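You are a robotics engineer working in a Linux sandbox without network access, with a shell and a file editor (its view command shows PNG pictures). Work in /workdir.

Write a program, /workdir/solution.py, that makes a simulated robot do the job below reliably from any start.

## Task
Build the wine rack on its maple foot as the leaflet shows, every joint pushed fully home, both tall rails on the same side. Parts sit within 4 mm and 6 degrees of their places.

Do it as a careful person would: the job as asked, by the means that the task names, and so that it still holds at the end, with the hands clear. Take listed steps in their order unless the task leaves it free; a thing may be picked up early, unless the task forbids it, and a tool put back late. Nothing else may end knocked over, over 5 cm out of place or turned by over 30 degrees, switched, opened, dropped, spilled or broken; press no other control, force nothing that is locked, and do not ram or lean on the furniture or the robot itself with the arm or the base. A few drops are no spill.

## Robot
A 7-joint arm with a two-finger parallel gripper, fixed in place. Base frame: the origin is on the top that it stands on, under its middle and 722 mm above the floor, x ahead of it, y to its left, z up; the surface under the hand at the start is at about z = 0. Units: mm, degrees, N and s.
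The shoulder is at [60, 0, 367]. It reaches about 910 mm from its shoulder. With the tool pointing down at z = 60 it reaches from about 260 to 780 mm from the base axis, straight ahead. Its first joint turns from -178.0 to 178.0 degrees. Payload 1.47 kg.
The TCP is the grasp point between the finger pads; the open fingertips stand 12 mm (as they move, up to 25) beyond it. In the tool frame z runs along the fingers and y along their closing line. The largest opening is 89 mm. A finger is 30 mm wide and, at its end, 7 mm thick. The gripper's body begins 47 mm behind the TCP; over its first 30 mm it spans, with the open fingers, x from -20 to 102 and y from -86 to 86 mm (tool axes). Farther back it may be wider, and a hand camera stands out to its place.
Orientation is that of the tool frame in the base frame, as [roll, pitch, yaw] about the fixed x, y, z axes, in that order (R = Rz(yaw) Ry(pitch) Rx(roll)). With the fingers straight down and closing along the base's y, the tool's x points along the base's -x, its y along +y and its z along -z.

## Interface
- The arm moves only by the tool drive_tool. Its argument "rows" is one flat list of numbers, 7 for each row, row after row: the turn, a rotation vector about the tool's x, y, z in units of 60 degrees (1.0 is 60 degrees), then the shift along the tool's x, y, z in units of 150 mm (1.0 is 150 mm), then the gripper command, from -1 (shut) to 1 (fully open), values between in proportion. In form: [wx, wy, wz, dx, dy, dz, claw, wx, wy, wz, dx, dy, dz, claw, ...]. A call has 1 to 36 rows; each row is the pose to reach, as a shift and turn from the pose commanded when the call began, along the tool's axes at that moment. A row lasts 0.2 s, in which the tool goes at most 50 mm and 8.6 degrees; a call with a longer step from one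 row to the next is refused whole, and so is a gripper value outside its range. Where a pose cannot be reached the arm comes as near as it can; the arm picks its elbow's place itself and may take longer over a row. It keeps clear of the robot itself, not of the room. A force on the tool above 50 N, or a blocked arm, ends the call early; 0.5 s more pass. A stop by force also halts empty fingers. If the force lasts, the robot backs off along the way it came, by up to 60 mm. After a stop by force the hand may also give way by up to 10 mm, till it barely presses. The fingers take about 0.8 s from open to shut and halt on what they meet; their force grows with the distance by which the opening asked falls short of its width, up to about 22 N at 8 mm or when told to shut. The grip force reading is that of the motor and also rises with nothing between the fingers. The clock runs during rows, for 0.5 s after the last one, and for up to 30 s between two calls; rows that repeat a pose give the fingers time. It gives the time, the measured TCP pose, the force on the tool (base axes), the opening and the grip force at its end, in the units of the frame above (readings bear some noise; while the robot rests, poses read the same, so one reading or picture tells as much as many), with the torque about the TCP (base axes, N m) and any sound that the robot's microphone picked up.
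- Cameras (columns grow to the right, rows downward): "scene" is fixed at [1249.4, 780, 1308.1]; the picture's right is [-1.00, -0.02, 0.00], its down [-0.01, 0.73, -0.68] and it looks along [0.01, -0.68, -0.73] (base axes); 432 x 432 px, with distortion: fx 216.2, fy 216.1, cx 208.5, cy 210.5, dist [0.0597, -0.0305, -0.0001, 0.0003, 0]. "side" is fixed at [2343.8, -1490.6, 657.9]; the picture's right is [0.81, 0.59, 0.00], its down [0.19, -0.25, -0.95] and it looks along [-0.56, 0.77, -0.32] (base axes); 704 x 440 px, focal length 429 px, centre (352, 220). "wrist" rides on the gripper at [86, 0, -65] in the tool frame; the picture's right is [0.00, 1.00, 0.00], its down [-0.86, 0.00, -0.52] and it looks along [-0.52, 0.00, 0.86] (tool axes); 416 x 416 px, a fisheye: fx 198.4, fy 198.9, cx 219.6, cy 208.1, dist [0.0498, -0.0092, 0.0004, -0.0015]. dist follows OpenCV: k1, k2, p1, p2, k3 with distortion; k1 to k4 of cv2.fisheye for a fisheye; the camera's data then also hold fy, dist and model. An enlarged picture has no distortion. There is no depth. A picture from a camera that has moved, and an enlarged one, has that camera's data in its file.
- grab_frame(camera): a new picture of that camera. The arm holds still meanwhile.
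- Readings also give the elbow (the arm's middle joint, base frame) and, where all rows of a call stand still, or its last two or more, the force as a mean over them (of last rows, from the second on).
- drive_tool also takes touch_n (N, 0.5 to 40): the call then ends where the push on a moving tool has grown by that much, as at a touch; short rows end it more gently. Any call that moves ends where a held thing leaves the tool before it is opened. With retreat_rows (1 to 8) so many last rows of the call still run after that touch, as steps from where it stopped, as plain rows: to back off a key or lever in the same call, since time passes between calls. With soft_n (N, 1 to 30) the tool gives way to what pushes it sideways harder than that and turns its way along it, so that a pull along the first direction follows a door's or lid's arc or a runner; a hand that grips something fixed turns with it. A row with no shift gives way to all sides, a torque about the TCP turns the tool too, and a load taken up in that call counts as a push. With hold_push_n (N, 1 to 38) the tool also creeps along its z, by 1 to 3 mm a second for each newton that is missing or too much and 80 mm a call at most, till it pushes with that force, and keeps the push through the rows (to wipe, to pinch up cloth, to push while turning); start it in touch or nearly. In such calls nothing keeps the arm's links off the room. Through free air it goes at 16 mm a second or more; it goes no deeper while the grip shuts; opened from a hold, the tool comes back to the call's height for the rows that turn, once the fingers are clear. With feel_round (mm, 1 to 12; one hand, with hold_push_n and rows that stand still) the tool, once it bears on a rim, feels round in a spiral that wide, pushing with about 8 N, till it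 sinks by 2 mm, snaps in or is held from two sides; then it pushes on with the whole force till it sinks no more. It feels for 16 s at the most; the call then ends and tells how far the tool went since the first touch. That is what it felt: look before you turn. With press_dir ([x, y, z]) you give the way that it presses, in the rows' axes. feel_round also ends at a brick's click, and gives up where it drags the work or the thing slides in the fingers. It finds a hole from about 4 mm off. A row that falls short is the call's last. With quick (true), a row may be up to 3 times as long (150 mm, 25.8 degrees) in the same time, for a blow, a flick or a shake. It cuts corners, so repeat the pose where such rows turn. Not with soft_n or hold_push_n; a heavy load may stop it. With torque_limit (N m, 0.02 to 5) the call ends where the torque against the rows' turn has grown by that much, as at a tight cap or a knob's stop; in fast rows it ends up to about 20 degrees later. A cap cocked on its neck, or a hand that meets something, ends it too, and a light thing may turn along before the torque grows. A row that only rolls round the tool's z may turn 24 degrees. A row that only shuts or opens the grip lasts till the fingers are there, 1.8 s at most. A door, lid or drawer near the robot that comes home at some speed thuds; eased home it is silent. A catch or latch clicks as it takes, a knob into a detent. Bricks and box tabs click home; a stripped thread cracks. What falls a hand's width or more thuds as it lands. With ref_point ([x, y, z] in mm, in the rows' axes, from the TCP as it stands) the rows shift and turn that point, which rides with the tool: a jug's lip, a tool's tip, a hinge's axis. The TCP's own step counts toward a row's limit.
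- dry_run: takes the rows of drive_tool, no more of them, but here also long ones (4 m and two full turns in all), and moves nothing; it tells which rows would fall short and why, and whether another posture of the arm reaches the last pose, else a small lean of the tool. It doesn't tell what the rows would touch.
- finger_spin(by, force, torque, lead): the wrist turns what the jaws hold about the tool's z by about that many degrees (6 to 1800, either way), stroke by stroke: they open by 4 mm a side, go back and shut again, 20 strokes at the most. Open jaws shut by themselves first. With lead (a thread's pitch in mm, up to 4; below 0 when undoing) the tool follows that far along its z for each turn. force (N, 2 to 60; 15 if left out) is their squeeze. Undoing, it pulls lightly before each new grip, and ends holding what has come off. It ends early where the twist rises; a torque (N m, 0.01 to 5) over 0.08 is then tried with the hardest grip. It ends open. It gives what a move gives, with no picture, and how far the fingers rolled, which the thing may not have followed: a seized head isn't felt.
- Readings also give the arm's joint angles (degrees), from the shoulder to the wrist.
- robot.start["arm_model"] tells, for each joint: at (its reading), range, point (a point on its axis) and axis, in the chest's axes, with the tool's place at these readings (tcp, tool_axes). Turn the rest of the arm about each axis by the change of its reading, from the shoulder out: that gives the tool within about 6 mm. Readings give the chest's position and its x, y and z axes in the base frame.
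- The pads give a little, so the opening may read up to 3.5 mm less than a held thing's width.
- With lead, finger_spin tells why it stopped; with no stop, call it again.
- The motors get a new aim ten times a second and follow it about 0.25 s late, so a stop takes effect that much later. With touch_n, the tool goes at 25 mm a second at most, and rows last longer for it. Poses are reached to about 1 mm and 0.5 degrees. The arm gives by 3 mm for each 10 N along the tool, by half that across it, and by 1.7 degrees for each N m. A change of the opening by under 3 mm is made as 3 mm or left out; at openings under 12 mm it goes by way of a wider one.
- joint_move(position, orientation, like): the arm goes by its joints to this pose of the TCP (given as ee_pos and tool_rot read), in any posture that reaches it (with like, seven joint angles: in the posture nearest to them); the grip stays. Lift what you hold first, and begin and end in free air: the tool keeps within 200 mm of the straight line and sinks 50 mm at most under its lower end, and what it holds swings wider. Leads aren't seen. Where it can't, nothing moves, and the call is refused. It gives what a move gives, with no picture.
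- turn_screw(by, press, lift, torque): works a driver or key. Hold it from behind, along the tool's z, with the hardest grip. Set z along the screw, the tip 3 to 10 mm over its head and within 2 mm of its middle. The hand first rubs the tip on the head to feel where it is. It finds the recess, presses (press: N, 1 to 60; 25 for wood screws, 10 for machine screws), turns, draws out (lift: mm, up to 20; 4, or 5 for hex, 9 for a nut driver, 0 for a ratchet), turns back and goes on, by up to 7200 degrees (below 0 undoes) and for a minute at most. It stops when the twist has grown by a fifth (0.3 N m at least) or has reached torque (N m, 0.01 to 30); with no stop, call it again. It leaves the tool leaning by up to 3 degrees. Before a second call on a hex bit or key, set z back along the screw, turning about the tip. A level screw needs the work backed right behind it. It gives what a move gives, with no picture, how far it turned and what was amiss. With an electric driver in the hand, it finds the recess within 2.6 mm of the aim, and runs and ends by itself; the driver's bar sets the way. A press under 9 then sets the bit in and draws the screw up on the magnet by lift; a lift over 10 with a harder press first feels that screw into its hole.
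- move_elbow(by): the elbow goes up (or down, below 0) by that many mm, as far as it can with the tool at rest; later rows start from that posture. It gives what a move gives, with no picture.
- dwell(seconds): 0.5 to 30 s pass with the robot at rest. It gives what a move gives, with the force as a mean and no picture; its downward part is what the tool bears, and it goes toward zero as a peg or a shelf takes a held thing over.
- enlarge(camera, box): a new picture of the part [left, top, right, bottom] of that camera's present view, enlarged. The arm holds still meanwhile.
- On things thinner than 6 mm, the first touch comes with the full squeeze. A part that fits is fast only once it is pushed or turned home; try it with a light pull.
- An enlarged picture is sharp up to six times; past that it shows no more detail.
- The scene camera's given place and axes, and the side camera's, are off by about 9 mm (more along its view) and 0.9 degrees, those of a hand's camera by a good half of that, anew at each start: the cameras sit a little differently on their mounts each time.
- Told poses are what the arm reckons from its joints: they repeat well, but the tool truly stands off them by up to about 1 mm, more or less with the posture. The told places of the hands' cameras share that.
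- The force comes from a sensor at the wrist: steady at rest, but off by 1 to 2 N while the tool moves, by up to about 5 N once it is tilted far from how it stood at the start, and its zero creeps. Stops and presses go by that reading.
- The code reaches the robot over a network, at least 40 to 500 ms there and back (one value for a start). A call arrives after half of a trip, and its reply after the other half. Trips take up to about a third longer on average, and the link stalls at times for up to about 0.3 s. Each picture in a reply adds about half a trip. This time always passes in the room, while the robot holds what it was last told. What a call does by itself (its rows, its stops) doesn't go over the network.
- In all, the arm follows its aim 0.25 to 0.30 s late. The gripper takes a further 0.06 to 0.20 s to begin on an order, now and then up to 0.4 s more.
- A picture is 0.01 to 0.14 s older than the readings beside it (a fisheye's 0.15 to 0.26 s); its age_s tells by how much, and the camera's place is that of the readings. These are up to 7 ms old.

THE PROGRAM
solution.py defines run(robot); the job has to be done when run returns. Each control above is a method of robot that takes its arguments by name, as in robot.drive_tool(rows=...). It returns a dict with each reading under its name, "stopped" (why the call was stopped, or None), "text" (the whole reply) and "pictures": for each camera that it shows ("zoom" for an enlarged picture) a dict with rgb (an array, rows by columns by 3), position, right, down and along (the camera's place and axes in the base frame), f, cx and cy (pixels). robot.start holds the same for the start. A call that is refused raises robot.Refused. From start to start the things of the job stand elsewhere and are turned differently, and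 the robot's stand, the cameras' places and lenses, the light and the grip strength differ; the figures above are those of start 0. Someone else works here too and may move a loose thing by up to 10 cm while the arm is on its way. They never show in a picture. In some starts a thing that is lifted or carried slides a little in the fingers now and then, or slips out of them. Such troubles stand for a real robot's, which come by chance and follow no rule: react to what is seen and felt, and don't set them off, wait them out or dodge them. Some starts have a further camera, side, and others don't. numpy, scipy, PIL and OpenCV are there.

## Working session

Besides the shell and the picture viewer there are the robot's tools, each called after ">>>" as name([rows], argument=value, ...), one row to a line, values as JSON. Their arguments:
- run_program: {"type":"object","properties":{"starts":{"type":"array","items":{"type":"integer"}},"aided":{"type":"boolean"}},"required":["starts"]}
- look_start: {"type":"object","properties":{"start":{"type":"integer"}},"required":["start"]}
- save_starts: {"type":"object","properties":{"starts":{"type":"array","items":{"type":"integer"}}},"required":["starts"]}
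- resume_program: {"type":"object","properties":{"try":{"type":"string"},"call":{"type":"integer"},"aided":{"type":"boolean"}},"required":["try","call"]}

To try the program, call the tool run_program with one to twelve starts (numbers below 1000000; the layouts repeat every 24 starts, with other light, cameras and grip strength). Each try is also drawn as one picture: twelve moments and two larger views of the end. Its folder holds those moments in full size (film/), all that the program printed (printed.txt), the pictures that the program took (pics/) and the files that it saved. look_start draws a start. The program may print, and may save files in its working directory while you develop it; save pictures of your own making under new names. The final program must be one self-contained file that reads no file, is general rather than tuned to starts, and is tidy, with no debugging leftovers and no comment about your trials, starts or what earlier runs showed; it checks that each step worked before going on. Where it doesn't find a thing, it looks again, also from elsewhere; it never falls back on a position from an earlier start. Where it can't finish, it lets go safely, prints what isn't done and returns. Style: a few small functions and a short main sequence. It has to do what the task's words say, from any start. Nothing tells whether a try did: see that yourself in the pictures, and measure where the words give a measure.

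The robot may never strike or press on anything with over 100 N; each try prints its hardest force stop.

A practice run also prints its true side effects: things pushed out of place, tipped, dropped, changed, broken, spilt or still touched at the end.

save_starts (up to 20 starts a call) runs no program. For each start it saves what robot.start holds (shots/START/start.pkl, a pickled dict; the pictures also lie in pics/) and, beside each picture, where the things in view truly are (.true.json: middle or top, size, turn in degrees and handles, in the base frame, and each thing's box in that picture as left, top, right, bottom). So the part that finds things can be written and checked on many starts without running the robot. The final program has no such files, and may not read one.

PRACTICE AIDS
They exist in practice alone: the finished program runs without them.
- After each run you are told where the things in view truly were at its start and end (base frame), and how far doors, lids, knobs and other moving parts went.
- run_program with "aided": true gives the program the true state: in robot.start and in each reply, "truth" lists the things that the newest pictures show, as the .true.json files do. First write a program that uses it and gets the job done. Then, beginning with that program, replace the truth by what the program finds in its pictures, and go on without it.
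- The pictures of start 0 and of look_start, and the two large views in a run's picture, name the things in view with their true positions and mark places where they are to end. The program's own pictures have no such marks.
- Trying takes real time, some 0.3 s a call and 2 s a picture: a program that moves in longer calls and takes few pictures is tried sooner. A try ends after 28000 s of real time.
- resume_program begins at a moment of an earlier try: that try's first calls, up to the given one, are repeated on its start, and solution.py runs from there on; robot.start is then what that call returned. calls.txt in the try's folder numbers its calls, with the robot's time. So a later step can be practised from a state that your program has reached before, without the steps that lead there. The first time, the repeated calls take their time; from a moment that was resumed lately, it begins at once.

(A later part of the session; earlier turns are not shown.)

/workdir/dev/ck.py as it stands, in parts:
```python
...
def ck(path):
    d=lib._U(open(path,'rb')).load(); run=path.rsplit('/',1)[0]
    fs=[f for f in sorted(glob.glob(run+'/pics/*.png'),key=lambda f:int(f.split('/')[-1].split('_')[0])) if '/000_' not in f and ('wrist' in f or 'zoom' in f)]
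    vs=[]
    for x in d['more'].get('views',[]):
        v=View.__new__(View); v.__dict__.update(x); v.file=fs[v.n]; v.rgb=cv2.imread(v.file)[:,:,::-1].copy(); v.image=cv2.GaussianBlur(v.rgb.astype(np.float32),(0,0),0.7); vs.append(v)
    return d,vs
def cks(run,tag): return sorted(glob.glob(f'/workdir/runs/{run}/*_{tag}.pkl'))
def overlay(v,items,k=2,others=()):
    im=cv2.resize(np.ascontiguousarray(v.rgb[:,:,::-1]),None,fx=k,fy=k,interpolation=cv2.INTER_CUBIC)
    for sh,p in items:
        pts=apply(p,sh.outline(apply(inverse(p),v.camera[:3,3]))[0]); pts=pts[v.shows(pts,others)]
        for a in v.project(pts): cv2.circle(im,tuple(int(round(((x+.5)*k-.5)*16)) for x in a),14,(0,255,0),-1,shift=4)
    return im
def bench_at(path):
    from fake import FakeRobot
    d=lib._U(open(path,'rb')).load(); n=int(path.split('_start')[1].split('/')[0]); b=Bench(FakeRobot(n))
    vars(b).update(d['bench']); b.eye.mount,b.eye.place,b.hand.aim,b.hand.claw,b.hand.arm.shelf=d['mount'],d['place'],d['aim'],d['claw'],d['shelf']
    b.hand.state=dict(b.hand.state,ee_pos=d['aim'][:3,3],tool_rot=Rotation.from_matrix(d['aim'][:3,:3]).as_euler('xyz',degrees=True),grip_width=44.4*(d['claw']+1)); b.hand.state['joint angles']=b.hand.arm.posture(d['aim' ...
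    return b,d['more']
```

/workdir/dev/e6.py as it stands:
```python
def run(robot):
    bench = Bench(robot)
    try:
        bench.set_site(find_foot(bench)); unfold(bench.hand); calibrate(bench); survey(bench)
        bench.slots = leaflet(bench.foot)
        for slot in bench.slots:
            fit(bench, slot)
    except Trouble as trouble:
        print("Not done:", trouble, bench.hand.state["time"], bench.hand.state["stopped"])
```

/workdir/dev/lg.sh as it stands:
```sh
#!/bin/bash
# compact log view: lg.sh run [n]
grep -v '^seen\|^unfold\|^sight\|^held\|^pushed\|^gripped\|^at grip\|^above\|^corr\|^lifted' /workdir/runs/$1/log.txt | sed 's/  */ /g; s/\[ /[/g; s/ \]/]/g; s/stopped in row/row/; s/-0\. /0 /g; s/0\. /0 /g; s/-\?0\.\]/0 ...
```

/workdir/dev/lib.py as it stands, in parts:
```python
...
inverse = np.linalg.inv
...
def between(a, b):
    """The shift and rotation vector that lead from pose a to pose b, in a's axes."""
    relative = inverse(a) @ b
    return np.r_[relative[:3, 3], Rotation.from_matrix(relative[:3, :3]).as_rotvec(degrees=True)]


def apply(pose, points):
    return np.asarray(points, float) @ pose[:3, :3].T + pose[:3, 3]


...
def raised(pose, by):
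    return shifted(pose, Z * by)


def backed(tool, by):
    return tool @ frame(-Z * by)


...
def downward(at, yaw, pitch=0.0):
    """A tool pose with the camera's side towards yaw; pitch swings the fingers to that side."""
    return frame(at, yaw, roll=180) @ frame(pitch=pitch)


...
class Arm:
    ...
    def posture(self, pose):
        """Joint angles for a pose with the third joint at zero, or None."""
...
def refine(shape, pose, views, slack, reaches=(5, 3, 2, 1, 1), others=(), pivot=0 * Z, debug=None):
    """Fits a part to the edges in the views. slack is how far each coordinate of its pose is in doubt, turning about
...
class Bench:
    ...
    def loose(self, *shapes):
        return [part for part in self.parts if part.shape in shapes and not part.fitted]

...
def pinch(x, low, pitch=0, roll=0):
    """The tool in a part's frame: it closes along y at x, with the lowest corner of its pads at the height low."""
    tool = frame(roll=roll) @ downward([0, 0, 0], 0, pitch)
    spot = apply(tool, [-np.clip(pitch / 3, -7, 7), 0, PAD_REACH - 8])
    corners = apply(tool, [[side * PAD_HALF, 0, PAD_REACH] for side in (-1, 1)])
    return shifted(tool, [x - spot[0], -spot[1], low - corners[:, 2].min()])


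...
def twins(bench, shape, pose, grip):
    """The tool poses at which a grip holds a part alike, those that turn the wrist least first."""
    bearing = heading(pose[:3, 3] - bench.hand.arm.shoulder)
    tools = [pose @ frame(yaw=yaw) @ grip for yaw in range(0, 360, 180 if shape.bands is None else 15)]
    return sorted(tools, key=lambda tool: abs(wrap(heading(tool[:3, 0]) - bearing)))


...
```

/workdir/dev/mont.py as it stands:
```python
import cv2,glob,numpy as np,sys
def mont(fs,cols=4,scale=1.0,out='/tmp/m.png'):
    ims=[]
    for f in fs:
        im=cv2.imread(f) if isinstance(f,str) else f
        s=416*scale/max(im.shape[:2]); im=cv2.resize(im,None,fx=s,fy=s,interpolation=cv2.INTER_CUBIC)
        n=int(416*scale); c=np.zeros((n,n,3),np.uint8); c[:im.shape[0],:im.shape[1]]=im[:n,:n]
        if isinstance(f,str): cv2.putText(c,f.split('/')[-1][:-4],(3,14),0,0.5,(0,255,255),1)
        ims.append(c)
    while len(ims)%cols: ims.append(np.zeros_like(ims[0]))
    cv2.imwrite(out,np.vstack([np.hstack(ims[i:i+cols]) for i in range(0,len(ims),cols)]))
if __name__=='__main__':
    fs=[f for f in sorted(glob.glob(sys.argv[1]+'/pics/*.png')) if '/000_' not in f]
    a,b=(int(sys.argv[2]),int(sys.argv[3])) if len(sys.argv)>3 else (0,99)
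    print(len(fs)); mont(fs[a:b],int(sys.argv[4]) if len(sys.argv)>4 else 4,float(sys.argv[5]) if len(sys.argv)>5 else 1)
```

```bash
cd /workdir; dev/lg.sh 032_start3 12 150; echo; dev/lg.sh 032_start6 32 130; echo; grep -h '^down' runs/032*/log.txt | awk '{print $2,$3,$4}' | tr '\n' ';' | sed 's/(0, 0)//g'
```

```text
verify [-0.69 -0.26 0.93 -0.09 0.18 0] 0.91
===== post [254.64 224.63 89.] [2.19 0 -143.72 0 -30 0] 26 26 228.4
inspect post [1. 0.08 0.7 0 0 0] 0.93
in hand [0.32 -0.19 -0.09 -0.06 -0.01 0] 0.73 [4.8 -0.06 1.15 0.01 -2.56 0] 0.79
support foot [0.04 0.13 -0.11 0.1 0.02 0.1] 0.98
down (0, 0) 4.24 [-2.14 -0.14 -3.66 -0.05 0.11 0.03] [0.8 0.4 2.] [-0.1, -0.03, 0.06] row 1: 
down (-2, 0) 20.14 [-9.72 0.25 -17.64 0.2 -0.19 -0.05] [0.7 0.8 1.9] [-0.13, 0.01, 0.09] row 1: 
down (2, 0) 4.34 [-2.3 -0.13 -3.68 -0.2 0.41 0.12] [1.5 0.4 2.1] [-0.14, -0.01, 0.07] row 1: 
down (0, 2) 19.94 [-9.8 0.43 -17.36 0.2 -0.09 -0.06] [1. 0.7 2.] [-0.12, 0.03, 0.08] row 1: 
down (0, -2) 19.74 [-9.89 -0.51 -17.08 0.1 -0.09 -0.06] [1.1 0.1 2.] [-0.04, 0.04, 0.04] row 1: 
down (-4, 0) 19.94 [-10.05 0.2 -17.22 -0.2 -0.39 0.12] [1. 0.7 2.] [-0.1, 0.04, 0.08] row 1: 
down (4, 0) 4.14 [-1.68 -0.1 -3.81 -0.2 0.51 0.12] [1.3 0.2 2.2] [-0.14, -0.07, 0.06] row 1: 

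in hand [-1.38 -0.12 0.07 0.03 0.01 -0.23] 0.96 [-1.46 -0.11 0.21 0.03 0.09 -0.23] 0.96
support runner [0 0 0 0 0 0] 0.0
support runner [-0.38 -0.74 -0.26 0 0.02 -0.12] 0.98
entered [-0.3 0.19 0.34 -0.1 -0.11 0.05] [0 -0.4 -0.5] [0.02, -0.02, 0.03] None
down (0, 0) 0.45 [0.04 0.27 -0.52 -0.2 -0.01 0.05] [-0.2 -0.7 0.7] [0.04, -0.04, 0.01] row 1: 
verify [0.18 0.11 -0.79 0.05 -0.1 0.11] 0.95
===== finial [602.08 85.84 27.] [0 0 -27.5 0 0 0] 40 40 383.3
inspect finial [-1.96 1.33 -0.14 0 0 0] 0.93
in hand [-0.16 0.4 -0.06 -0.01 0 0] 0.96 [-0.58 0.41 -0.28 -0.01 1.1 0] 0.96
support runner [1.18 0.32 -0.12 0 0.01 -0.11] 0.94
down (0, 0) -0.74 [-0.05 0.2 0.74 -0.01 0 0.1] [-0.1 -0.2 0.8] [0.0, 0.03, 0.01] row 1: 
verify [-0.21 0.52 0.58 -0.04 0.04 0] 0.91
===== finial [520.64 169.19 27.] [0.63 0 -31.54 0 -25. 0] 40 40 412.2
inspect finial [-0.49 -1.02 -0.33 0 0 0] 0.94
in hand [-0.14 0.1 0.36 0 0 0] 0.97 [-0.51 0.1 0.41 0 1.43 0] 0.97
support runner [-0.15 0.71 0.18 0 0 0.06] 0.96
down (0, 0) -0.39 [-0.47 -0.35 0.65 0 0.1 0.22] [0 -0.4 0.3] [-0.03, 0.04, 0.0] row 1: 
verify [-0.23 -0.08 0.7 -0.01 0.01 0] 0.94
===== finial [438.91 292.79 27.] [0 0 -27.5 0 0 0] 40 34 438.0
inspect finial [-1.09 -1.93 -0.23 0 0 0] 0.93
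in hand [-0.16 0.39 -0.21 0 0 0] 0.88 [-1.02 0.4 -0.86 0 1.25 0] 0.9
support runner [0.23 -1.02 -0.34 0 -0.02 0.21] 0.86
down (0, 0) 12.25 [0.47 0.13 -12.25 -0.1 0 -0.1] [0 -0.2 -0.2] [0.03, -0.01, 0.0] row 1: 
down (-2, 0) -0.35 [-0.37 -0.33 0.35 -0.2 0 -0.1] [0.3 -0.2 1.] [-0.01, -0.04, -0.01] row 1: 
verify [-0.39 0.01 0.67 0.01 -0.05 0] 0.86
===== finial [243.57 130.41 27.] [-2.27 0 -31.67 0 -35. 0] 40 40 469.0
inspect finial [0.78 -0.59 -0.32 0 0 0] 0.94
in hand [0.15 -0.03 0.46 0 0 0] 0.87 [0.17 -0.03 0.64 0 1.53 0] 0.91
support runner [-0.12 -0.96 -0.27 0 0 0.02] 0.95
down (0, 0) 12.49 [-7.25 -0.44 -10.17 0.02 -0.1 -0.12] [-0.2 -0.3 -0.8] [0.02, 0.03, -0.03] row 1: 
down (-2, 0) 1.59 [-0.32 0.09 -1.72 0.02 -0.1 -0.12] [-0.3 0.1 -1.] [0.01, 0.04, -0.01] row 1: 
verify [-0.05 0.38 0.53 -0.01 0 0] 0.89

 0.19; 0.16; 0.5; 0.28; 0.54; 1.04; 2.18; 0.34; -0.01; -0.22; -0.68; -0.46; 0.25; 0.2; 0.99; 0.2; 0.74; 0.12; -0.21; -0.71; 0.96; 0.0; -0.23; -0.06; 0.6; 4.24;(-2, 0) 20.14;(2, 0) 4.34;(0, 2) 19.94;(0, -2) 19.74;(-4, 0) 19.94;(4, 0) 4.14; 0.07; -0.18; 1.29; 0.36; 0.42; 0.14; -0.48; 0.08; 0.18; 0.3; -0.14; 0.99; 0.58; 1.13; 0.8; 0.87; 0.19; 0.21; 0.92; 0.28; 1.07; 0.7; -0.52; 0.5; -0.02; 0.45; -0.74; -0.39; 12.25;(-2, 0) -0.35; 12.49;(-2, 0) 1.59;
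```

```bash
cd /workdir/dev; cat > a.py <<'EOF'
from ck import *
f=cks('032_start3','measure')[-1]; d,vs=ck(f); q=d['more']['part']; piv=apply(inverse(d['bench']['in_hand']),[0,0,14]); ims=[overlay(vs[0],[(POST,q.pose)])]
for dz in (0,-4,-8):
    pose,s=refine(POST,raised(q.pose,dz),vs,[1.5,1,3,.2,2,0],pivot=piv); print(dz,between(q.pose,pose),s)
    if dz==-4: ims.append(overlay(vs[0],[(POST,pose)]))
mont(ims,2,1.3)
# all other measures: does a slid start ever win wrongly?
for run in sorted(glob.glob('/workdir/runs/032*')):
  out=[]
  for f in cks(run.split('/')[-1],'measure'):
    d,vs=ck(f); q=d['more']['part']; piv=apply(inverse(d['bench']['in_hand']),[0,0,14]); flat=q.shape.bands is None
    _,s0=refine(q.shape,q.pose,vs,[1,1,1,.2,.1,.3*flat],pivot=piv)
    pose,s=max((refine(q.shape,raised(q.pose,dz),vs,[1.5,1,3,.2,2,.3*flat],pivot=piv) for dz in (0,-4,-8)),key=lambda f:f[1])
    if s>s0+0.03 or s0<0.8: print(f[-30:-12],q.shape.name,round(s0,2),between(q.pose,pose),round(s,2))
EOF
python3 a.py; python3 - <<'EOF'
from ck import *
b,_=bench_at(cks('032_start2','fit')[-1]); arm=b.hand.arm
for lo in (34,28,22,15):
    arm.low[3]=lo; print(lo,max(r for r in range(600,800,2) if arm.posture(downward([60,-r,50],-90)) is not None),end='; ')
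part=b.loose(LOW)[0]; print()
for lo in (34,24):
  arm.low[3]=lo
  for x,p in ((0,0),(0,20),(0,35),(0,45),(-42,0),(-42,20),(-42,35),(-42,45)):
    print(lo,x,p,next((r for r in range(0,45,2) for sg in (1,-1) for t in twins(b,LOW,part.pose,pinch(x,15,p,sg*r)) if all(arm.posture(u) is not None for u in (t,backed(t,55),backed(raised(t,22),55)))),None),end=' | ')
  print()
EOF
```

```text
0 [ 3.9  -0.08  0.4  -0.01 -1.56  0.  ] 0.7961538461538461
-4 [ 0.29 -0.17 -4.27 -0.04 -0.34  0.  ] 0.9311594202898551
-8 [-3.57 -0.28 -8.72 -0.11  1.56 -0.  ] 0.7407407407407407
/032_start1/0178.9 post 0.78 [ 0.43 -0.27  0.05 -0.05 -0.16  0.  ] 0.79
/032_start2/0184.6 post 0.84 [ 0.26  0.82  0.48 -0.11 -0.05 -0.  ] 0.9
/032_start2/0287.1 post 0.75 [-0.11  0.17 -0.49 -0.12 -0.29  0.  ] 0.75
/032_start3/0252.9 post 0.73 [ 0.29 -0.17 -4.27 -0.04 -0.34  0.  ] 0.93
/032_start4/0299.9 post 0.8 [ 0.38 -0.05  0.39  0.05 -0.29 -0.  ] 0.82
/032_start4/0339.5 runner 0.92 [-0.38  0.98 -0.47 -0.    0.76 -0.16] 0.98
/032_start5/0162.1 post 0.78 [ 0.28  0.68  0.76 -0.18 -0.17 -0.  ] 0.8
/032_start6/0237.7 post 0.75 [ 0.79 -0.42 -0.31 -0.07 -0.31 -0.  ] 0.75
34 718; 28 720; 22 720; 15 720; 
34 0 0 30 | 34 0 20 22 | 34 0 35 22 | 34 0 45 24 | 34 -42 0 24 | 34 -42 20 18 | 34 -42 35 18 | 34 -42 45 20 | 
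24 0 0 28 | 24 0 20 20 | 24 0 35 20 | 24 0 45 22 | 24 -42 0 22 | 24 -42 20 16 | 24 -42 35 16 | 24 -42 45 18 | 
```

View /tmp/m.png

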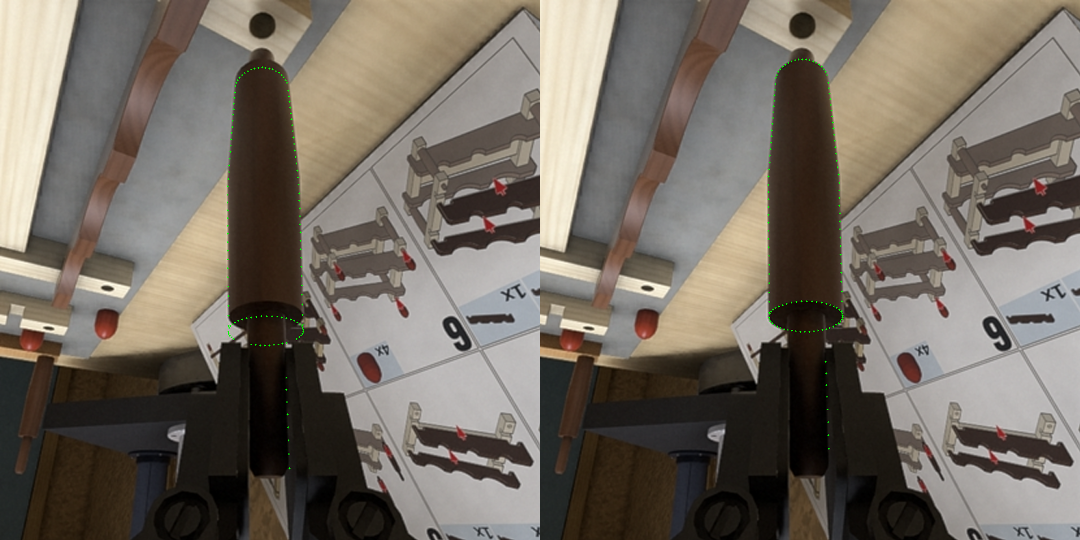

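```bash
cd /workdir/dev; ls; wc -l p*_*.py e6.py; cat mk.sh; cat p0_geometry.py p1_robot.py
```

```text
a.py
base.py
cam.py
ck.py
dbg.py
e1.py
e2.py
e3.py
e4.py
e5.py
e6.py
e7.py
e8.py
fake.py
lg.sh
lib.py
mk.sh
mont.py
mount2.npy
old
p0_geometry.py
p1_robot.py
p2_shapes.py
p3_vision.py
p4_bench.py
p5_survey.py
p6_handling.py
p7_work.py
p9_debug.py
s1.py
s2.py
s3.py
s4.py
s5.py
s6.py
sub.py
t1.py
t2.py
t3.py
t4.py
t5.py
t6.py
t7.py
t8.py
t9.py
t_ik.py
  112 p0_geometry.py
  138 p1_robot.py
  118 p2_shapes.py
  190 p3_vision.py
  165 p4_bench.py
   70 p5_survey.py
  118 p6_handling.py
  144 p7_work.py
   21 p9_debug.py
    9 e6.py
 1085 total
#!/bin/bash
# usage: mk.sh extra.py  -> solution.py = library + extra
cd /workdir; cat dev/p[0-9]_*.py > dev/lib.py; cat dev/lib.py "$@" > solution.py
"""Builds the wine rack: lower rails, posts, runners, upper rails, finials. Units: mm, degrees, N."""
from functools import lru_cache
from itertools import product

import cv2
import numpy as np
from scipy.optimize import least_squares
from scipy.spatial.transform import Rotation

X, Y, Z = np.eye(3)
inverse = np.linalg.inv
length = np.linalg.norm


# ---------------------------------------------------------------- geometry

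def frame(at=(0, 0, 0), yaw=0.0, pitch=0.0, roll=0.0):
    """A 4 x 4 pose from a place and angles."""
    pose = np.eye(4)
    pose[:3, :3] = Rotation.from_euler("xyz", [roll, pitch, yaw], degrees=True).as_matrix()
    pose[:3, 3] = at
    return pose


def nudge(step):
    """A pose from a shift and a rotation vector."""
    pose = np.eye(4)
    pose[:3, :3] = cv2.Rodrigues(np.radians(np.asarray(step[3:], float)))[0]
    pose[:3, 3] = step[:3]
    return pose


def between(a, b):
    """The shift and rotation vector that lead from pose a to pose b, in a's axes."""
    relative = inverse(a) @ b
    return np.r_[relative[:3, 3], Rotation.from_matrix(relative[:3, :3]).as_rotvec(degrees=True)]


def apply(pose, points):
    return np.asarray(points, float) @ pose[:3, :3].T + pose[:3, 3]


def shifted(pose, by):
    pose = pose.copy()
    pose[:3, 3] += by
    return pose


def raised(pose, by):
    return shifted(pose, Z * by)


def backed(tool, by):
    return tool @ frame(-Z * by)


def unit(v):
    return v / np.maximum(length(v, axis=-1, keepdims=True), 1e-9)


def heading(v):
    return np.degrees(np.arctan2(v[1], v[0]))


def wrap(angle):
    return (angle + 180) % 360 - 180


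def downward(at, yaw, pitch=0.0):
    """A tool pose with the camera's side towards yaw; pitch swings the fingers to that side."""
    return frame(at, yaw, roll=180) @ frame(pitch=pitch)


def box(x, y, z):
    """A box from its spans, as the pose of its middle and its half sizes."""
    spans = np.array([x, y, z], float)
    return frame(spans.mean(1)), np.ptp(spans, axis=1) / 2


def around(at, half):
    return frame(at), np.full(3, float(half))


def moved_boxes(pose, boxes):
    return [(pose @ middle, half) for middle, half in boxes]


def skin(boxes, gap):
    """Points spread over the faces of boxes."""
    points = []
    for middle, half in boxes:
        grid = np.stack(np.meshgrid(*[np.linspace(-h, h, int(2 * h / gap) + 2) for h in half]), -1).reshape(-1, 3)
        points.append(apply(middle, grid[np.isclose(np.abs(grid), half).any(1)]))
    return np.concatenate(points)


def clearance(points, boxes):
    """The least distance from the points to the boxes."""
    gaps = [np.maximum(np.abs((points - middle[:3, 3]) @ middle[:3, :3]) - half, 0) for middle, half in boxes]
    return min((np.sqrt(np.einsum("ij,ij->i", gap, gap).min()) for gap in gaps), default=np.inf)


def hidden(eye, points, boxes):
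    """Which of the points have a box between them and the eye."""
    behind = np.zeros(points.shape[:-1], bool)
    for middle, half in boxes:
        origin, rays = (eye - middle[:3, 3]) @ middle[:3, :3], (points - eye) @ middle[:3, :3] + 1e-9
        near, far = (-np.sign(rays) * half - origin) / rays, (np.sign(rays) * half - origin) / rays
        behind |= np.maximum(near.max(-1), 0) < np.minimum(far.min(-1), 0.995)
    return behind


# ---------------------------------------------------------------- the robot

PAD_REACH, PAD_HALF = 24.5, 15.0
STAND = [box((-140, 152), (-150, 210), (60, 100)), box((-10, 130), (-70, 70), (100, 430))]
PALM = [box((-22, 22), (-52, 52), (-60, -45)), box((-38, 38), (-52, 52), (-150, -60)),
        box((-58, -32), (-22, 22), (-122, -80)), box((-45, 45), (-45, 45), (-290, -150))]
CAMERA_MOUNT = [box((72, 108), (-15, 15), (-100, -55)), box((38, 90), (-15, 15), (-135, -95))]


@lru_cache(maxsize=None)
def finger_boxes(width):
    tip, boxes = PAD_REACH - 12.5 * (width / 89) ** 2.7, []
    for half, thick, z in ((PAD_HALF, 7, (tip - 10, tip)), (16, 13, (tip - 38, tip - 10)),
                           (14, 28, (tip - 55, tip - 38)), (14, 47, (-90, tip - 55))):
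        boxes += [box((-half, half), (side * width / 2, side * (width / 2 + thick)), z) for side in (-1, 1)]
    return boxes


@lru_cache(maxsize=None)
def finger_skin(width):
    return skin(finger_boxes(width), 8)


BODY_SKIN = skin(PALM + CAMERA_MOUNT, 14)


class Arm:
    """Kinematics. Postures keep the elbow ahead of the shoulder or low, away from what is behind the robot."""

    def __init__(self, start):
        model = start["arm_model"]
        chest, tool = np.eye(4), np.eye(4)
        chest[:3, :3], chest[:3, 3] = np.transpose(start["chest axes"]), start["chest position"]
        tool[:3, :3], tool[:3, 3] = Rotation.from_matrix(np.transpose(model["tool_axes"])).as_matrix(), model["tcp"]
        self.zero, self.tool = np.array(model["at"]), chest @ tool
        self.points, self.axes = apply(chest, model["point"]), unit(np.array(model["axis"]) @ chest[:3, :3].T)
        self.low, self.high = np.array(model["range"]).T + [[6], [-6]]
        self.low[[1, 3, 5]] = -2, 34, 15  # short of leaning back, a stretched elbow and a straight wrist
        self.shoulder, self.shelf = self.points[1], frame([0, 0, 700])

    def chain(self, joints):
        """Each joint's point and axis, and the tool's pose."""
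        pose, points, axes = np.eye(4), [], []
        for point, axis, angle in zip(self.points, self.axes, joints - self.zero):
            points.append(apply(pose, point))
            axes.append(pose[:3, :3] @ axis)
            link = nudge([0, 0, 0, *axis * angle])
            link[:3, 3] = point - link[:3, :3] @ point
            pose = pose @ link
        return np.array(points), np.array(axes), pose @ self.tool

    def posture(self, pose):
        """Joint angles for a pose with the third joint at zero, or None."""
        bearing = heading(apply(pose, [0, 0, -230]) - self.shoulder)
        twist = np.clip(wrap(bearing - heading(pose[:3, 1]) - 90), -150, 150)
        joints = np.array([bearing, 25, 0, 110, 0, 60, twist])
        for _ in range(30):
            points, axes, tool = self.chain(joints)
            miss = np.r_[pose[:3, 3] - tool[:3, 3], 200 * cv2.Rodrigues(pose[:3, :3] @ tool[:3, :3].T)[0].ravel()]
            if length(miss) < 0.3:
                return joints if self.elbow_room(joints) > 50 else None
            slopes = np.radians(np.c_[np.cross(axes, tool[:3, 3] - points), 200 * axes]) * (np.arange(7) != 2)[:, None]
            step = np.linalg.solve(slopes @ slopes.T + 0.01 * np.eye(7), slopes @ miss)
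            joints = np.clip(joints + step * min(1, 25 / np.abs(step).max()), self.low, self.high)
        return None

    def elbow_room(self, joints):
        """How far the elbow and the root of the forearm are ahead of the shelf's lower front edge, or under it."""
        points, axes, _ = self.chain(joints)
        root = points[4] + axes[4] * ((points[3] - points[4]) @ axes[4] + 40)
        ahead, _, above = apply(inverse(self.shelf), [points[3] - 90 * axes[3], points[3] + 45 * axes[3], root]).T
        return np.hypot(np.maximum(ahead, 0), np.minimum(above, 0)).min()


class Hand:
    """The robot's controls in terms of absolute poses; aim is the pose that was commanded last."""

    def __init__(self, robot):
        self.robot, self.state, self.arm = robot, robot.start, Arm(robot.start)
        self.aim, self.claw = self.pose, 1.0

    @property
    def pose(self):
        roll, pitch, yaw = self.state["tool_rot"]
        return frame(self.state["ee_pos"], yaw, pitch, roll)

    @property
    def joints(self):
        return np.array(self.state["joint angles"])

    @property
    def width(self):
        return self.state["grip_width"]

    @property
    def force(self):
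        return np.array(self.state["ft_force"])

    def drive(self, poses, **options):
        """One row for each pose. Tells whether the call was stopped."""
        steps = [between(self.aim, pose) for pose in poses]
        rows = [float(v) for step in steps for v in (*step[3:] / 60, *step[:3] / 150, self.claw)]
        self.state = self.robot.drive_tool(rows=rows, **options)
        self.aim = self.pose if self.state["stopped"] else poses[-1]
        return bool(self.state["stopped"])

    def move(self, *goals, pace=30.0, rest=0, **options):
        """Straight lines through the goals. Tells whether the tool was stopped on the way."""
        poses = [self.aim]
        for goal in goals:
            start, step = poses[-1], between(poses[-1], goal)
            count = int(np.ceil(max(length(step[:3]) / pace, length(step[3:]) / 6, 1)))
            poses += [start @ nudge(step * i / count) for i in range(1, count + 1)]
        poses = poses[1:] + [poses[-1]] * rest
        return any(self.drive(poses[i:i + 36], **options) for i in range(0, len(poses), 36))

    def rest(self):
        self.state = self.robot.dwell(seconds=0.5)

    def grip(self, width):
        self.claw = float(np.clip(width / 44.4 - 1, -1, 1))
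        self.drive([self.aim] * 5)

    def swing(self, goal, joints):
        """A move by the joints. Tells whether it arrived."""
        angles = Rotation.from_matrix(goal[:3, :3]).as_euler("xyz", degrees=True)
        try:
            self.state = self.robot.joint_move(position=goal[:3, 3].tolist(), orientation=angles.tolist(),
                                               like=joints.tolist())
        except self.robot.Refused:
            return False
        self.aim = self.pose if self.state["stopped"] else goal
        return not self.state["stopped"]

    def take_posture(self, joints):
        return self.swing(self.arm.chain(joints)[2], joints)
```

```bash
cd /workdir/dev; cat p2_shapes.py p3_vision.py
```

```text
# ---------------------------------------------------------------- the parts
# A part's origin is the middle of its underside, x runs along it and z is up.
# An edge is a set of rows: point, tangent, and the normals of the two faces that meet there.

def spaced(a, b, gap=3.0):
    count = max(1, round(length(b - a) / gap))
    return a + np.outer((np.arange(count) + 0.5) / count, b - a)


def edge_rows(points, tangent, face, other):
    return np.stack(np.broadcast_arrays(points, tangent, face, other), 1)


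def moved_edges(pose, edges):
    turned = edges @ pose[:3, :3].T
    turned[:, 0] += pose[:3, 3]
    return turned


def slab_edges(profile, thickness):
    """The edges of a board that is cut to a profile in x and z."""
    corners = np.array([[x, 0, z] for x, z in profile], float)
    runs = unit(np.diff(corners, axis=0))
    faces, half, rows = np.cross(runs, Y), Y * thickness / 2, []
    for i, (run, face) in enumerate(zip(runs, faces)):
        rows += [edge_rows(spaced(corners[i], corners[i + 1]) + side * half, run, face, side * Y) for side in (-1, 1)]
        if i and faces[i - 1] @ face < 0.85:
            rows.append(edge_rows(spaced(corners[i] - 0.8 * half, corners[i] + 0.8 * half, 1.5), Y, faces[i - 1], face))
    return np.concatenate(rows)


def rim_edges(centre, radius, face, wall):
    """A level circle between a flat face and a round wall, whose normal is given as outward and upward."""
    angles = np.radians(np.arange(0, 360, 7.5 if radius > 8 else 15))
    out = np.c_[np.cos(angles), np.sin(angles), 0 * angles]
    return edge_rows(centre + radius * out, np.cross(Z, out), face, out * wall[0] + Z * wall[1])


def lathe_bands(*profiles):
    """Radius, height and normal along the profiles of a turned part."""
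    rows = []
    for corners in map(np.array, profiles):
        for a, b in zip(corners, corners[1:]):
            rows += [[*point, *unit(b - a)[::-1] * [1, -1]] for point in spaced(a, b)]
    return np.array(rows)


def rail_edges(height, half, depth):
    radius = (half ** 2 + depth ** 2) / (2 * depth)
    angles = np.linspace(-1, 1, 13) * np.arcsin(half / radius)
    top = [(x + radius * np.sin(a), height - depth + radius * (1 - np.cos(a))) for x in (-84.6, 0, 84.6) for a in angles]
    end = [(144.7, height), (152.7, height - 8.5), (152.7, 3)]
    return slab_edges([*((-x, z) for x, z in end[::-1]), *top, *end], 12)


def bar_edges():
    lands = ((-110, -66.5), (-53.5, 53.5), (66.5, 110))
    tops = np.concatenate([slab_edges([(a, 25.9), (a, 26), (b, 26), (b, 25.9)], 24) for a, b in lands])
    return np.concatenate([tops[tops[:, 0, 2] == 26]] + [rim_edges([x, 0, 26], 5.5, Z, (0, 1)) for x in (-93, 93)])


class Shape:
    """Edges and contours to see a part by, boxes to keep clear of, and the width that it is gripped by."""

    def __init__(self, name, edges, boxes, width, bands=None):
        self.name, self.edges, self.boxes, self.width, self.bands = name, edges, boxes, width, bands
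        self.skin = skin(boxes, 8)
        self.height = self.skin[:, 2].max()

    def outline(self, eye):
        """Points, tangents and outward directions of the edges and contours that the eye sees, in the part's frame."""
        facing = np.einsum("nij,nj->ni", self.edges[:, 2:], unit(eye - self.edges[:, 0]))
        edges = self.edges[(facing.max(1) > 0.12) & ((facing.min(1) > 0.1) | (facing.min(1) < 0.02))]
        rows = [np.stack([edges[:, 0], edges[:, 1], unit(edges[:, 2] + edges[:, 3])])]
        if self.bands is not None:
            radius, z, out, up = self.bands.T
            cosine = (radius - up * (eye[2] - z) / out) / max(length(eye[:2]), 1e-3)
            keep = np.abs(cosine) < 0.98
            for side in (-1, 1):
                angle = np.arctan2(eye[1], eye[0]) + side * np.arccos(cosine[keep])
                radial = np.c_[np.cos(angle), np.sin(angle), 0 * angle]
                contour = radial * radius[keep, None] + np.outer(z[keep], Z)
                normal = radial * out[keep, None] + np.outer(up[keep], Z)
                rows.append([contour, unit(np.cross(normal, eye - contour)), normal])
        return np.concatenate(rows, 1)


RAIL_X, POST_X, BAR_Y, STOREY = 60, 93, 130, 121
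TALL = Shape("tall rail", rail_edges(66.6, 16, 14.6), [box((-153, 153), (-6, 6), (0, 66.6))], 12)
LOW = Shape("low rail", rail_edges(47, 31.7, 13.7), [box((-153, 153), (-6, 6), (0, 47))], 12)
RUNNER = Shape("runner", bar_edges(), [box((-110, 110), (-12, 12), (0, 26))], 24)
FOOT = Shape("foot", np.concatenate([moved_edges(frame(y * Y), RUNNER.edges) for y in (-BAR_Y, BAR_Y)]),
             [box((-110, 110), (y - 12, y + 12), (0, 26)) for y in (-BAR_Y, BAR_Y)] + [box((-25, 25), (-118, 118), (0, 14))], 0)
POST = Shape("post", np.concatenate([rim_edges(16 * Z, 9.9, -Z, (1, 0)), rim_edges(111 * Z, 9.9, Z, (1, 0)),
                                     rim_edges(150 * Z, 3.2, Z, (0.83, 0.55))]),
             [box((-11, 11), (-11, 11), (16, 111)), box((-5, 5), (-5, 5), (0, 150))], 10,
             lathe_bands([(9.8, 16), (11.3, 63.5), (9.8, 111)], [(4.9, 122), (4.9, 146)]))
FINIAL = Shape("finial", rim_edges(0 * Z, 12, -Z, (1, 0)), [box((-12, 12), (-12, 12), (0, 30))], 24,
               lathe_bands([(12, 0)] + [(12 * np.cos(a), 14 + 16 * np.sin(a)) for a in np.radians(range(0, 90, 8))]))


class Part:
    def __init__(self, shape, pose):
        self.shape, self.pose, self.fitted = shape, pose, False

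    @property
    def boxes(self):
        return moved_boxes(self.pose, self.shape.boxes)

    @property
    def middle(self):
        return apply(self.pose, Z * self.shape.height / 2)

    @property
    def upright(self):
        return self.pose[2, 2] > 0.9


# ---------------------------------------------------------------- seeing

CELL, SWELL = 2.5, 0.25


class View:
    """A picture with its lens, the camera's pose, and the boxes that block its sight."""

    def __init__(self, picture, camera, blockers):
        self.image = cv2.GaussianBlur(picture["rgb"].astype(np.float32), (0, 0), 0.7)
        self.camera, self.blockers = camera, blockers
        self.focal = np.array([picture["f"], picture.get("fy", picture["f"])])
        self.centre = np.array([picture["cx"], picture["cy"]]) - 0.5
        self.fisheye = picture["dist"] if picture.get("model") == "fisheye" else None

    def project(self, points, camera=None):
        camera = self.camera if camera is None else camera
        local = (points - camera[:3, 3]) @ camera[:3, :3]
        if self.fisheye is None:
            scale = 1 / np.maximum(local[..., 2], 1e-3)
        else:
            radius = np.maximum(np.hypot(local[..., 0], local[..., 1]), 1e-6)
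            angle = np.minimum(np.arctan2(radius, local[..., 2]), 1.6)
            scale = angle * np.polyval([*self.fisheye[::-1], 1], angle ** 2) / radius
        return local[..., :2] * scale[..., None] * self.focal + self.centre

    def shows(self, points, others=()):
        eye, pixels = self.camera[:3, 3], self.project(points)
        seen = ((pixels > 3) & (pixels < np.array(self.image.shape[1::-1]) - 4)).all(-1)
        seen &= unit(points - eye) @ self.camera[:3, 2] > 0.48
        seen[seen] = ~hidden(eye, points[seen], [*self.blockers, *others])
        return seen

    def covers(self, grid, others=()):
        """What it shows of a grid, judged at every third point."""
        coarse = self.shows(grid[1::3, 1::3], others).astype(np.uint8)
        return cv2.resize(coarse, grid.shape[1::-1], interpolation=cv2.INTER_NEAREST)

    def sample(self, pixels):
        grid = pixels.astype(np.float32)
        return cv2.remap(self.image, grid[..., 0], grid[..., 1], cv2.INTER_LINEAR)


def told_pose(picture):
    pose = frame(picture["position"])
    pose[:3, :3] = Rotation.from_matrix(np.transpose([picture["right"], picture["down"], picture["along"]])).as_matrix()
    return pose


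class Eye:
    """The hand's camera; mount is how it truly sits, relative to its told place on the tool."""

    def __init__(self, hand):
        self.hand, self.mount = hand, np.eye(4)
        picture = hand.robot.start["pictures"]["wrist"]
        self.place = inverse(hand.pose) @ told_pose(picture)
        self.lens = self.view(picture)

    def view(self, picture):
        tool, blockers = self.hand.pose, finger_boxes(round(self.hand.width)) + PALM[:2]
        return View(picture, tool @ self.place @ self.mount, moved_boxes(tool, blockers))

    def wide(self):
        self.hand.rest()
        return self.view(self.hand.robot.grab_frame(camera="wrist")["pictures"]["wrist"])

    def close(self, points):
        """An enlarged picture round the points."""
        pixels = self.lens.project(np.asarray(points), self.hand.pose @ self.place @ self.mount).clip(0, 416)
        low, high = pixels.min(0), pixels.max(0)
        half = np.clip((high - low).max() / 2 + 8, 35, 130)
        centre = np.clip((low + high) / 2, half, 416 - half)
        window = [int(v) for v in (*(centre - half), *(centre + half))]
        return self.view(self.hand.robot.enlarge(camera="wrist", box=window)["pictures"]["zoom"])


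def match_edges(view, points, tangents, reach):
    """For each model point the best edge across it: pixel, normal, pixels per mm, and whether there is one."""
    pixels = view.project(points)
    along = unit(view.project(points + 0.1 * tangents) - pixels)
    normal = along[:, ::-1] * [1, -1]
    across = unit(np.cross(tangents, points - view.camera[:3, 3]))
    scale = length(view.project(points + across) - pixels, axis=1)
    window = np.maximum(reach * scale, 2.0)[:, None]
    offsets = np.arange(-np.ceil(window.max()) - 2, np.ceil(window.max()) + 2.1, 0.5)
    line = pixels[:, None] + offsets[:, None] * normal[:, None]
    colours = sum(view.sample(line + k * along[:, None]) for k in (-2, -1, 0, 1, 2)) / 5
    slope = length(colours[:, 4:] - colours[:, :-4], axis=2) / 2 / np.sqrt((colours[:, 2:-2].mean(2) + 20) / 120)
    offsets = offsets[2:-2]
    peak = (slope[:, 1:-1] >= slope[:, :-2]) & (slope[:, 1:-1] > slope[:, 2:])
    nearness = np.clip(1 - 0.7 * (offsets[1:-1] / window) ** 2, 0, 1) * (np.abs(offsets[1:-1]) <= window)
    merit = peak * np.sqrt(slope[:, 1:-1]) * nearness
    rows, best = np.arange(len(points)), merit.argmax(1) + 1
    left, top, right = (slope[rows, best + k] for k in (-1, 0, 1))
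    offset = offsets[best] + 0.25 * (left - right) / np.minimum(left - 2 * top + right, -1e-6)
    found = (merit.max(1) > 0) & (top > 2.5)
    return pixels + np.where(found, offset, 0)[:, None] * normal, normal, scale, found


def refine(shape, pose, views, slack, reaches=(5, 3, 2, 1, 1), others=(), pivot=0 * Z, debug=None):
    """Fits a part to the edges in the views. slack is how far each coordinate of its pose is in doubt, turning about
    pivot; a seventh unknown is how much stouter it looks. Gives the pose and the share of its edges that are in place."""
    prior, step = np.array([*slack, SWELL], float), np.zeros(7)
    free, centred, back = np.flatnonzero(prior), pose @ frame(pivot), frame(-np.asarray(pivot))

    def misses(trial):
        part = centred @ nudge(trial[:6]) @ back
        return np.concatenate([((view.project(apply(part, points + trial[6] * out)) - pixels) * normal).sum(1) / size
                               for view, points, out, pixels, normal, size, _ in matches])

    for reach in reaches:
        matches = []
        for view in views:
            outline = shape.outline(apply(inverse(pose), view.camera[:3, 3]))
            points, tangents, out = outline[:, view.shows(apply(pose, outline[0]), others)]
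            if len(points) > 3:
                found = match_edges(view, apply(pose, points + step[6] * out), tangents @ pose[:3, :3].T, reach)
                matches.append((view, points, out, *found))
        if not matches:
            return pose, 0.0
        scale, found = (np.concatenate([match[k] for match in matches]) for k in (5, 6))
        spread, miss = np.maximum(0.3 * reach, 0.6 / scale), misses(step)
        slopes = np.transpose([(misses(step + 0.01 * np.eye(7)[k]) - miss) / 0.01 for k in free])
        for _ in range(4):
            weight = found / (1 + (miss / spread) ** 2) ** 2 / spread ** 2 / 4
            change = np.linalg.solve(slopes.T * weight @ slopes + np.diag(prior[free] ** -2),
                                     -slopes.T @ (weight * miss) - step[free] * prior[free] ** -2)
            step[free] += change
            miss = miss + slopes @ change
        pose = centred @ nudge(step[:6]) @ back
    good = found & (np.abs(miss) < np.maximum(0.6, 1.2 / scale))
    if debug is not None: debug.update(matches=matches, miss=miss, good=good, pose=pose, found=found, swell=step[6])  # DEBUG
    return pose, float(good.sum() / (len(good) + 3))


def level_grid(area, height, border=0):
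    """Points at one height over an area, which is a box, and over a border of so many cells round it."""
    middle, half = area
    x, y = np.meshgrid(*(CELL * np.arange(-n, n + 1) for n in (half[:2] / CELL).astype(int) + border))
    return apply(middle, np.dstack([x, y, np.full_like(x, height - middle[2, 3])]))


def edge_field(view, grid):
    """The directions of the edges in a view, laid onto a level grid as doubled angles, and what it shows of it."""
    image, seen = cv2.GaussianBlur(view.sample(view.project(grid)), (0, 0), 0.6), view.covers(grid)
    gx, gy = (cv2.Sobel(image, cv2.CV_32F, k, 1 - k) / 8 for k in (1, 0))
    xx, yy, xy = (gx * gx).sum(2), (gy * gy).sum(2), (gx * gy).sum(2)
    field = np.dstack([xx - yy, 2 * xy]) / (xx + yy + 0.6 * (image.mean(2) + 20))[..., None]
    return cv2.GaussianBlur(field * seen[..., None], (0, 0), 0.7), seen


def peaks(score, count, apart):
    """Rows and columns of the highest scores."""
    score, found = score.astype(np.float32), []
    for _ in range(count):
        found.append(np.unravel_index(score.argmax(), score.shape))
        cv2.circle(score, (int(found[-1][1]), int(found[-1][0])), apart, -1, -1)
    return found


def by_edges(shape, views, area, base, count):
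    """Upright poses on a level base at which the shape's top edges fit the views best, with their scores."""
    edges, yaws = shape.edges[shape.edges[:, 0, 2] > shape.height - 0.2], np.arange(0, 180, 2.0)
    pad = int(length(edges[:, 0, :2], axis=1).max() / CELL) + 2
    grid = level_grid(area, base + shape.height, pad)
    fields, seen = zip(*(edge_field(view, grid) for view in views))
    field, scores = (sum(fields) / np.maximum(sum(seen), 1)[..., None]).astype(np.float32), []
    for yaw in yaws:
        turned = moved_edges(frame(yaw=yaw), edges)
        cells = np.round(turned[:, 0, :2] / CELL).astype(int) + pad
        angle = 2 * np.arctan2(turned[:, 1, 1], turned[:, 1, 0])
        stencil = np.zeros((2 * pad + 1, 2 * pad + 1, 2), np.float32)
        np.add.at(stencil, (cells[:, 1], cells[:, 0]), -np.c_[np.cos(angle), np.sin(angle)] / len(edges))
        scores.append(cv2.matchTemplate(field, stencil, cv2.TM_CCORR))
    score, yaw = np.max(scores, 0), yaws[np.argmax(scores, 0)] + heading(area[0][:3, 0])
    return [(frame([*grid[row + pad, column + pad, :2], base], yaw[row, column]), float(score[row, column]))
            for row, column in peaks(score, count, 3)]


def by_colour(views, ground, heights, hue, others, count):
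    """Places on the ground above which all views show a colour, given as a range of green over red."""
    votes, seen = 0, 0
    for view, height in product(views, heights):
        points = ground + Z * height
        colour, shown = view.sample(view.project(points)) + 1, view.covers(points, others)
        ratio = colour[..., 1] / colour[..., 0]
        votes, seen = votes + shown * (hue[0] < ratio) * (ratio < hue[1]), seen + shown
    share = votes / (seen + 0.5 * len(heights))
    score = cv2.GaussianBlur(share, (0, 0), 1.5) - 0.5 * cv2.GaussianBlur(share, (0, 0), 8)
    return [ground[cell] for cell in peaks(score, count, 8) if score[cell] > 0.35]
```

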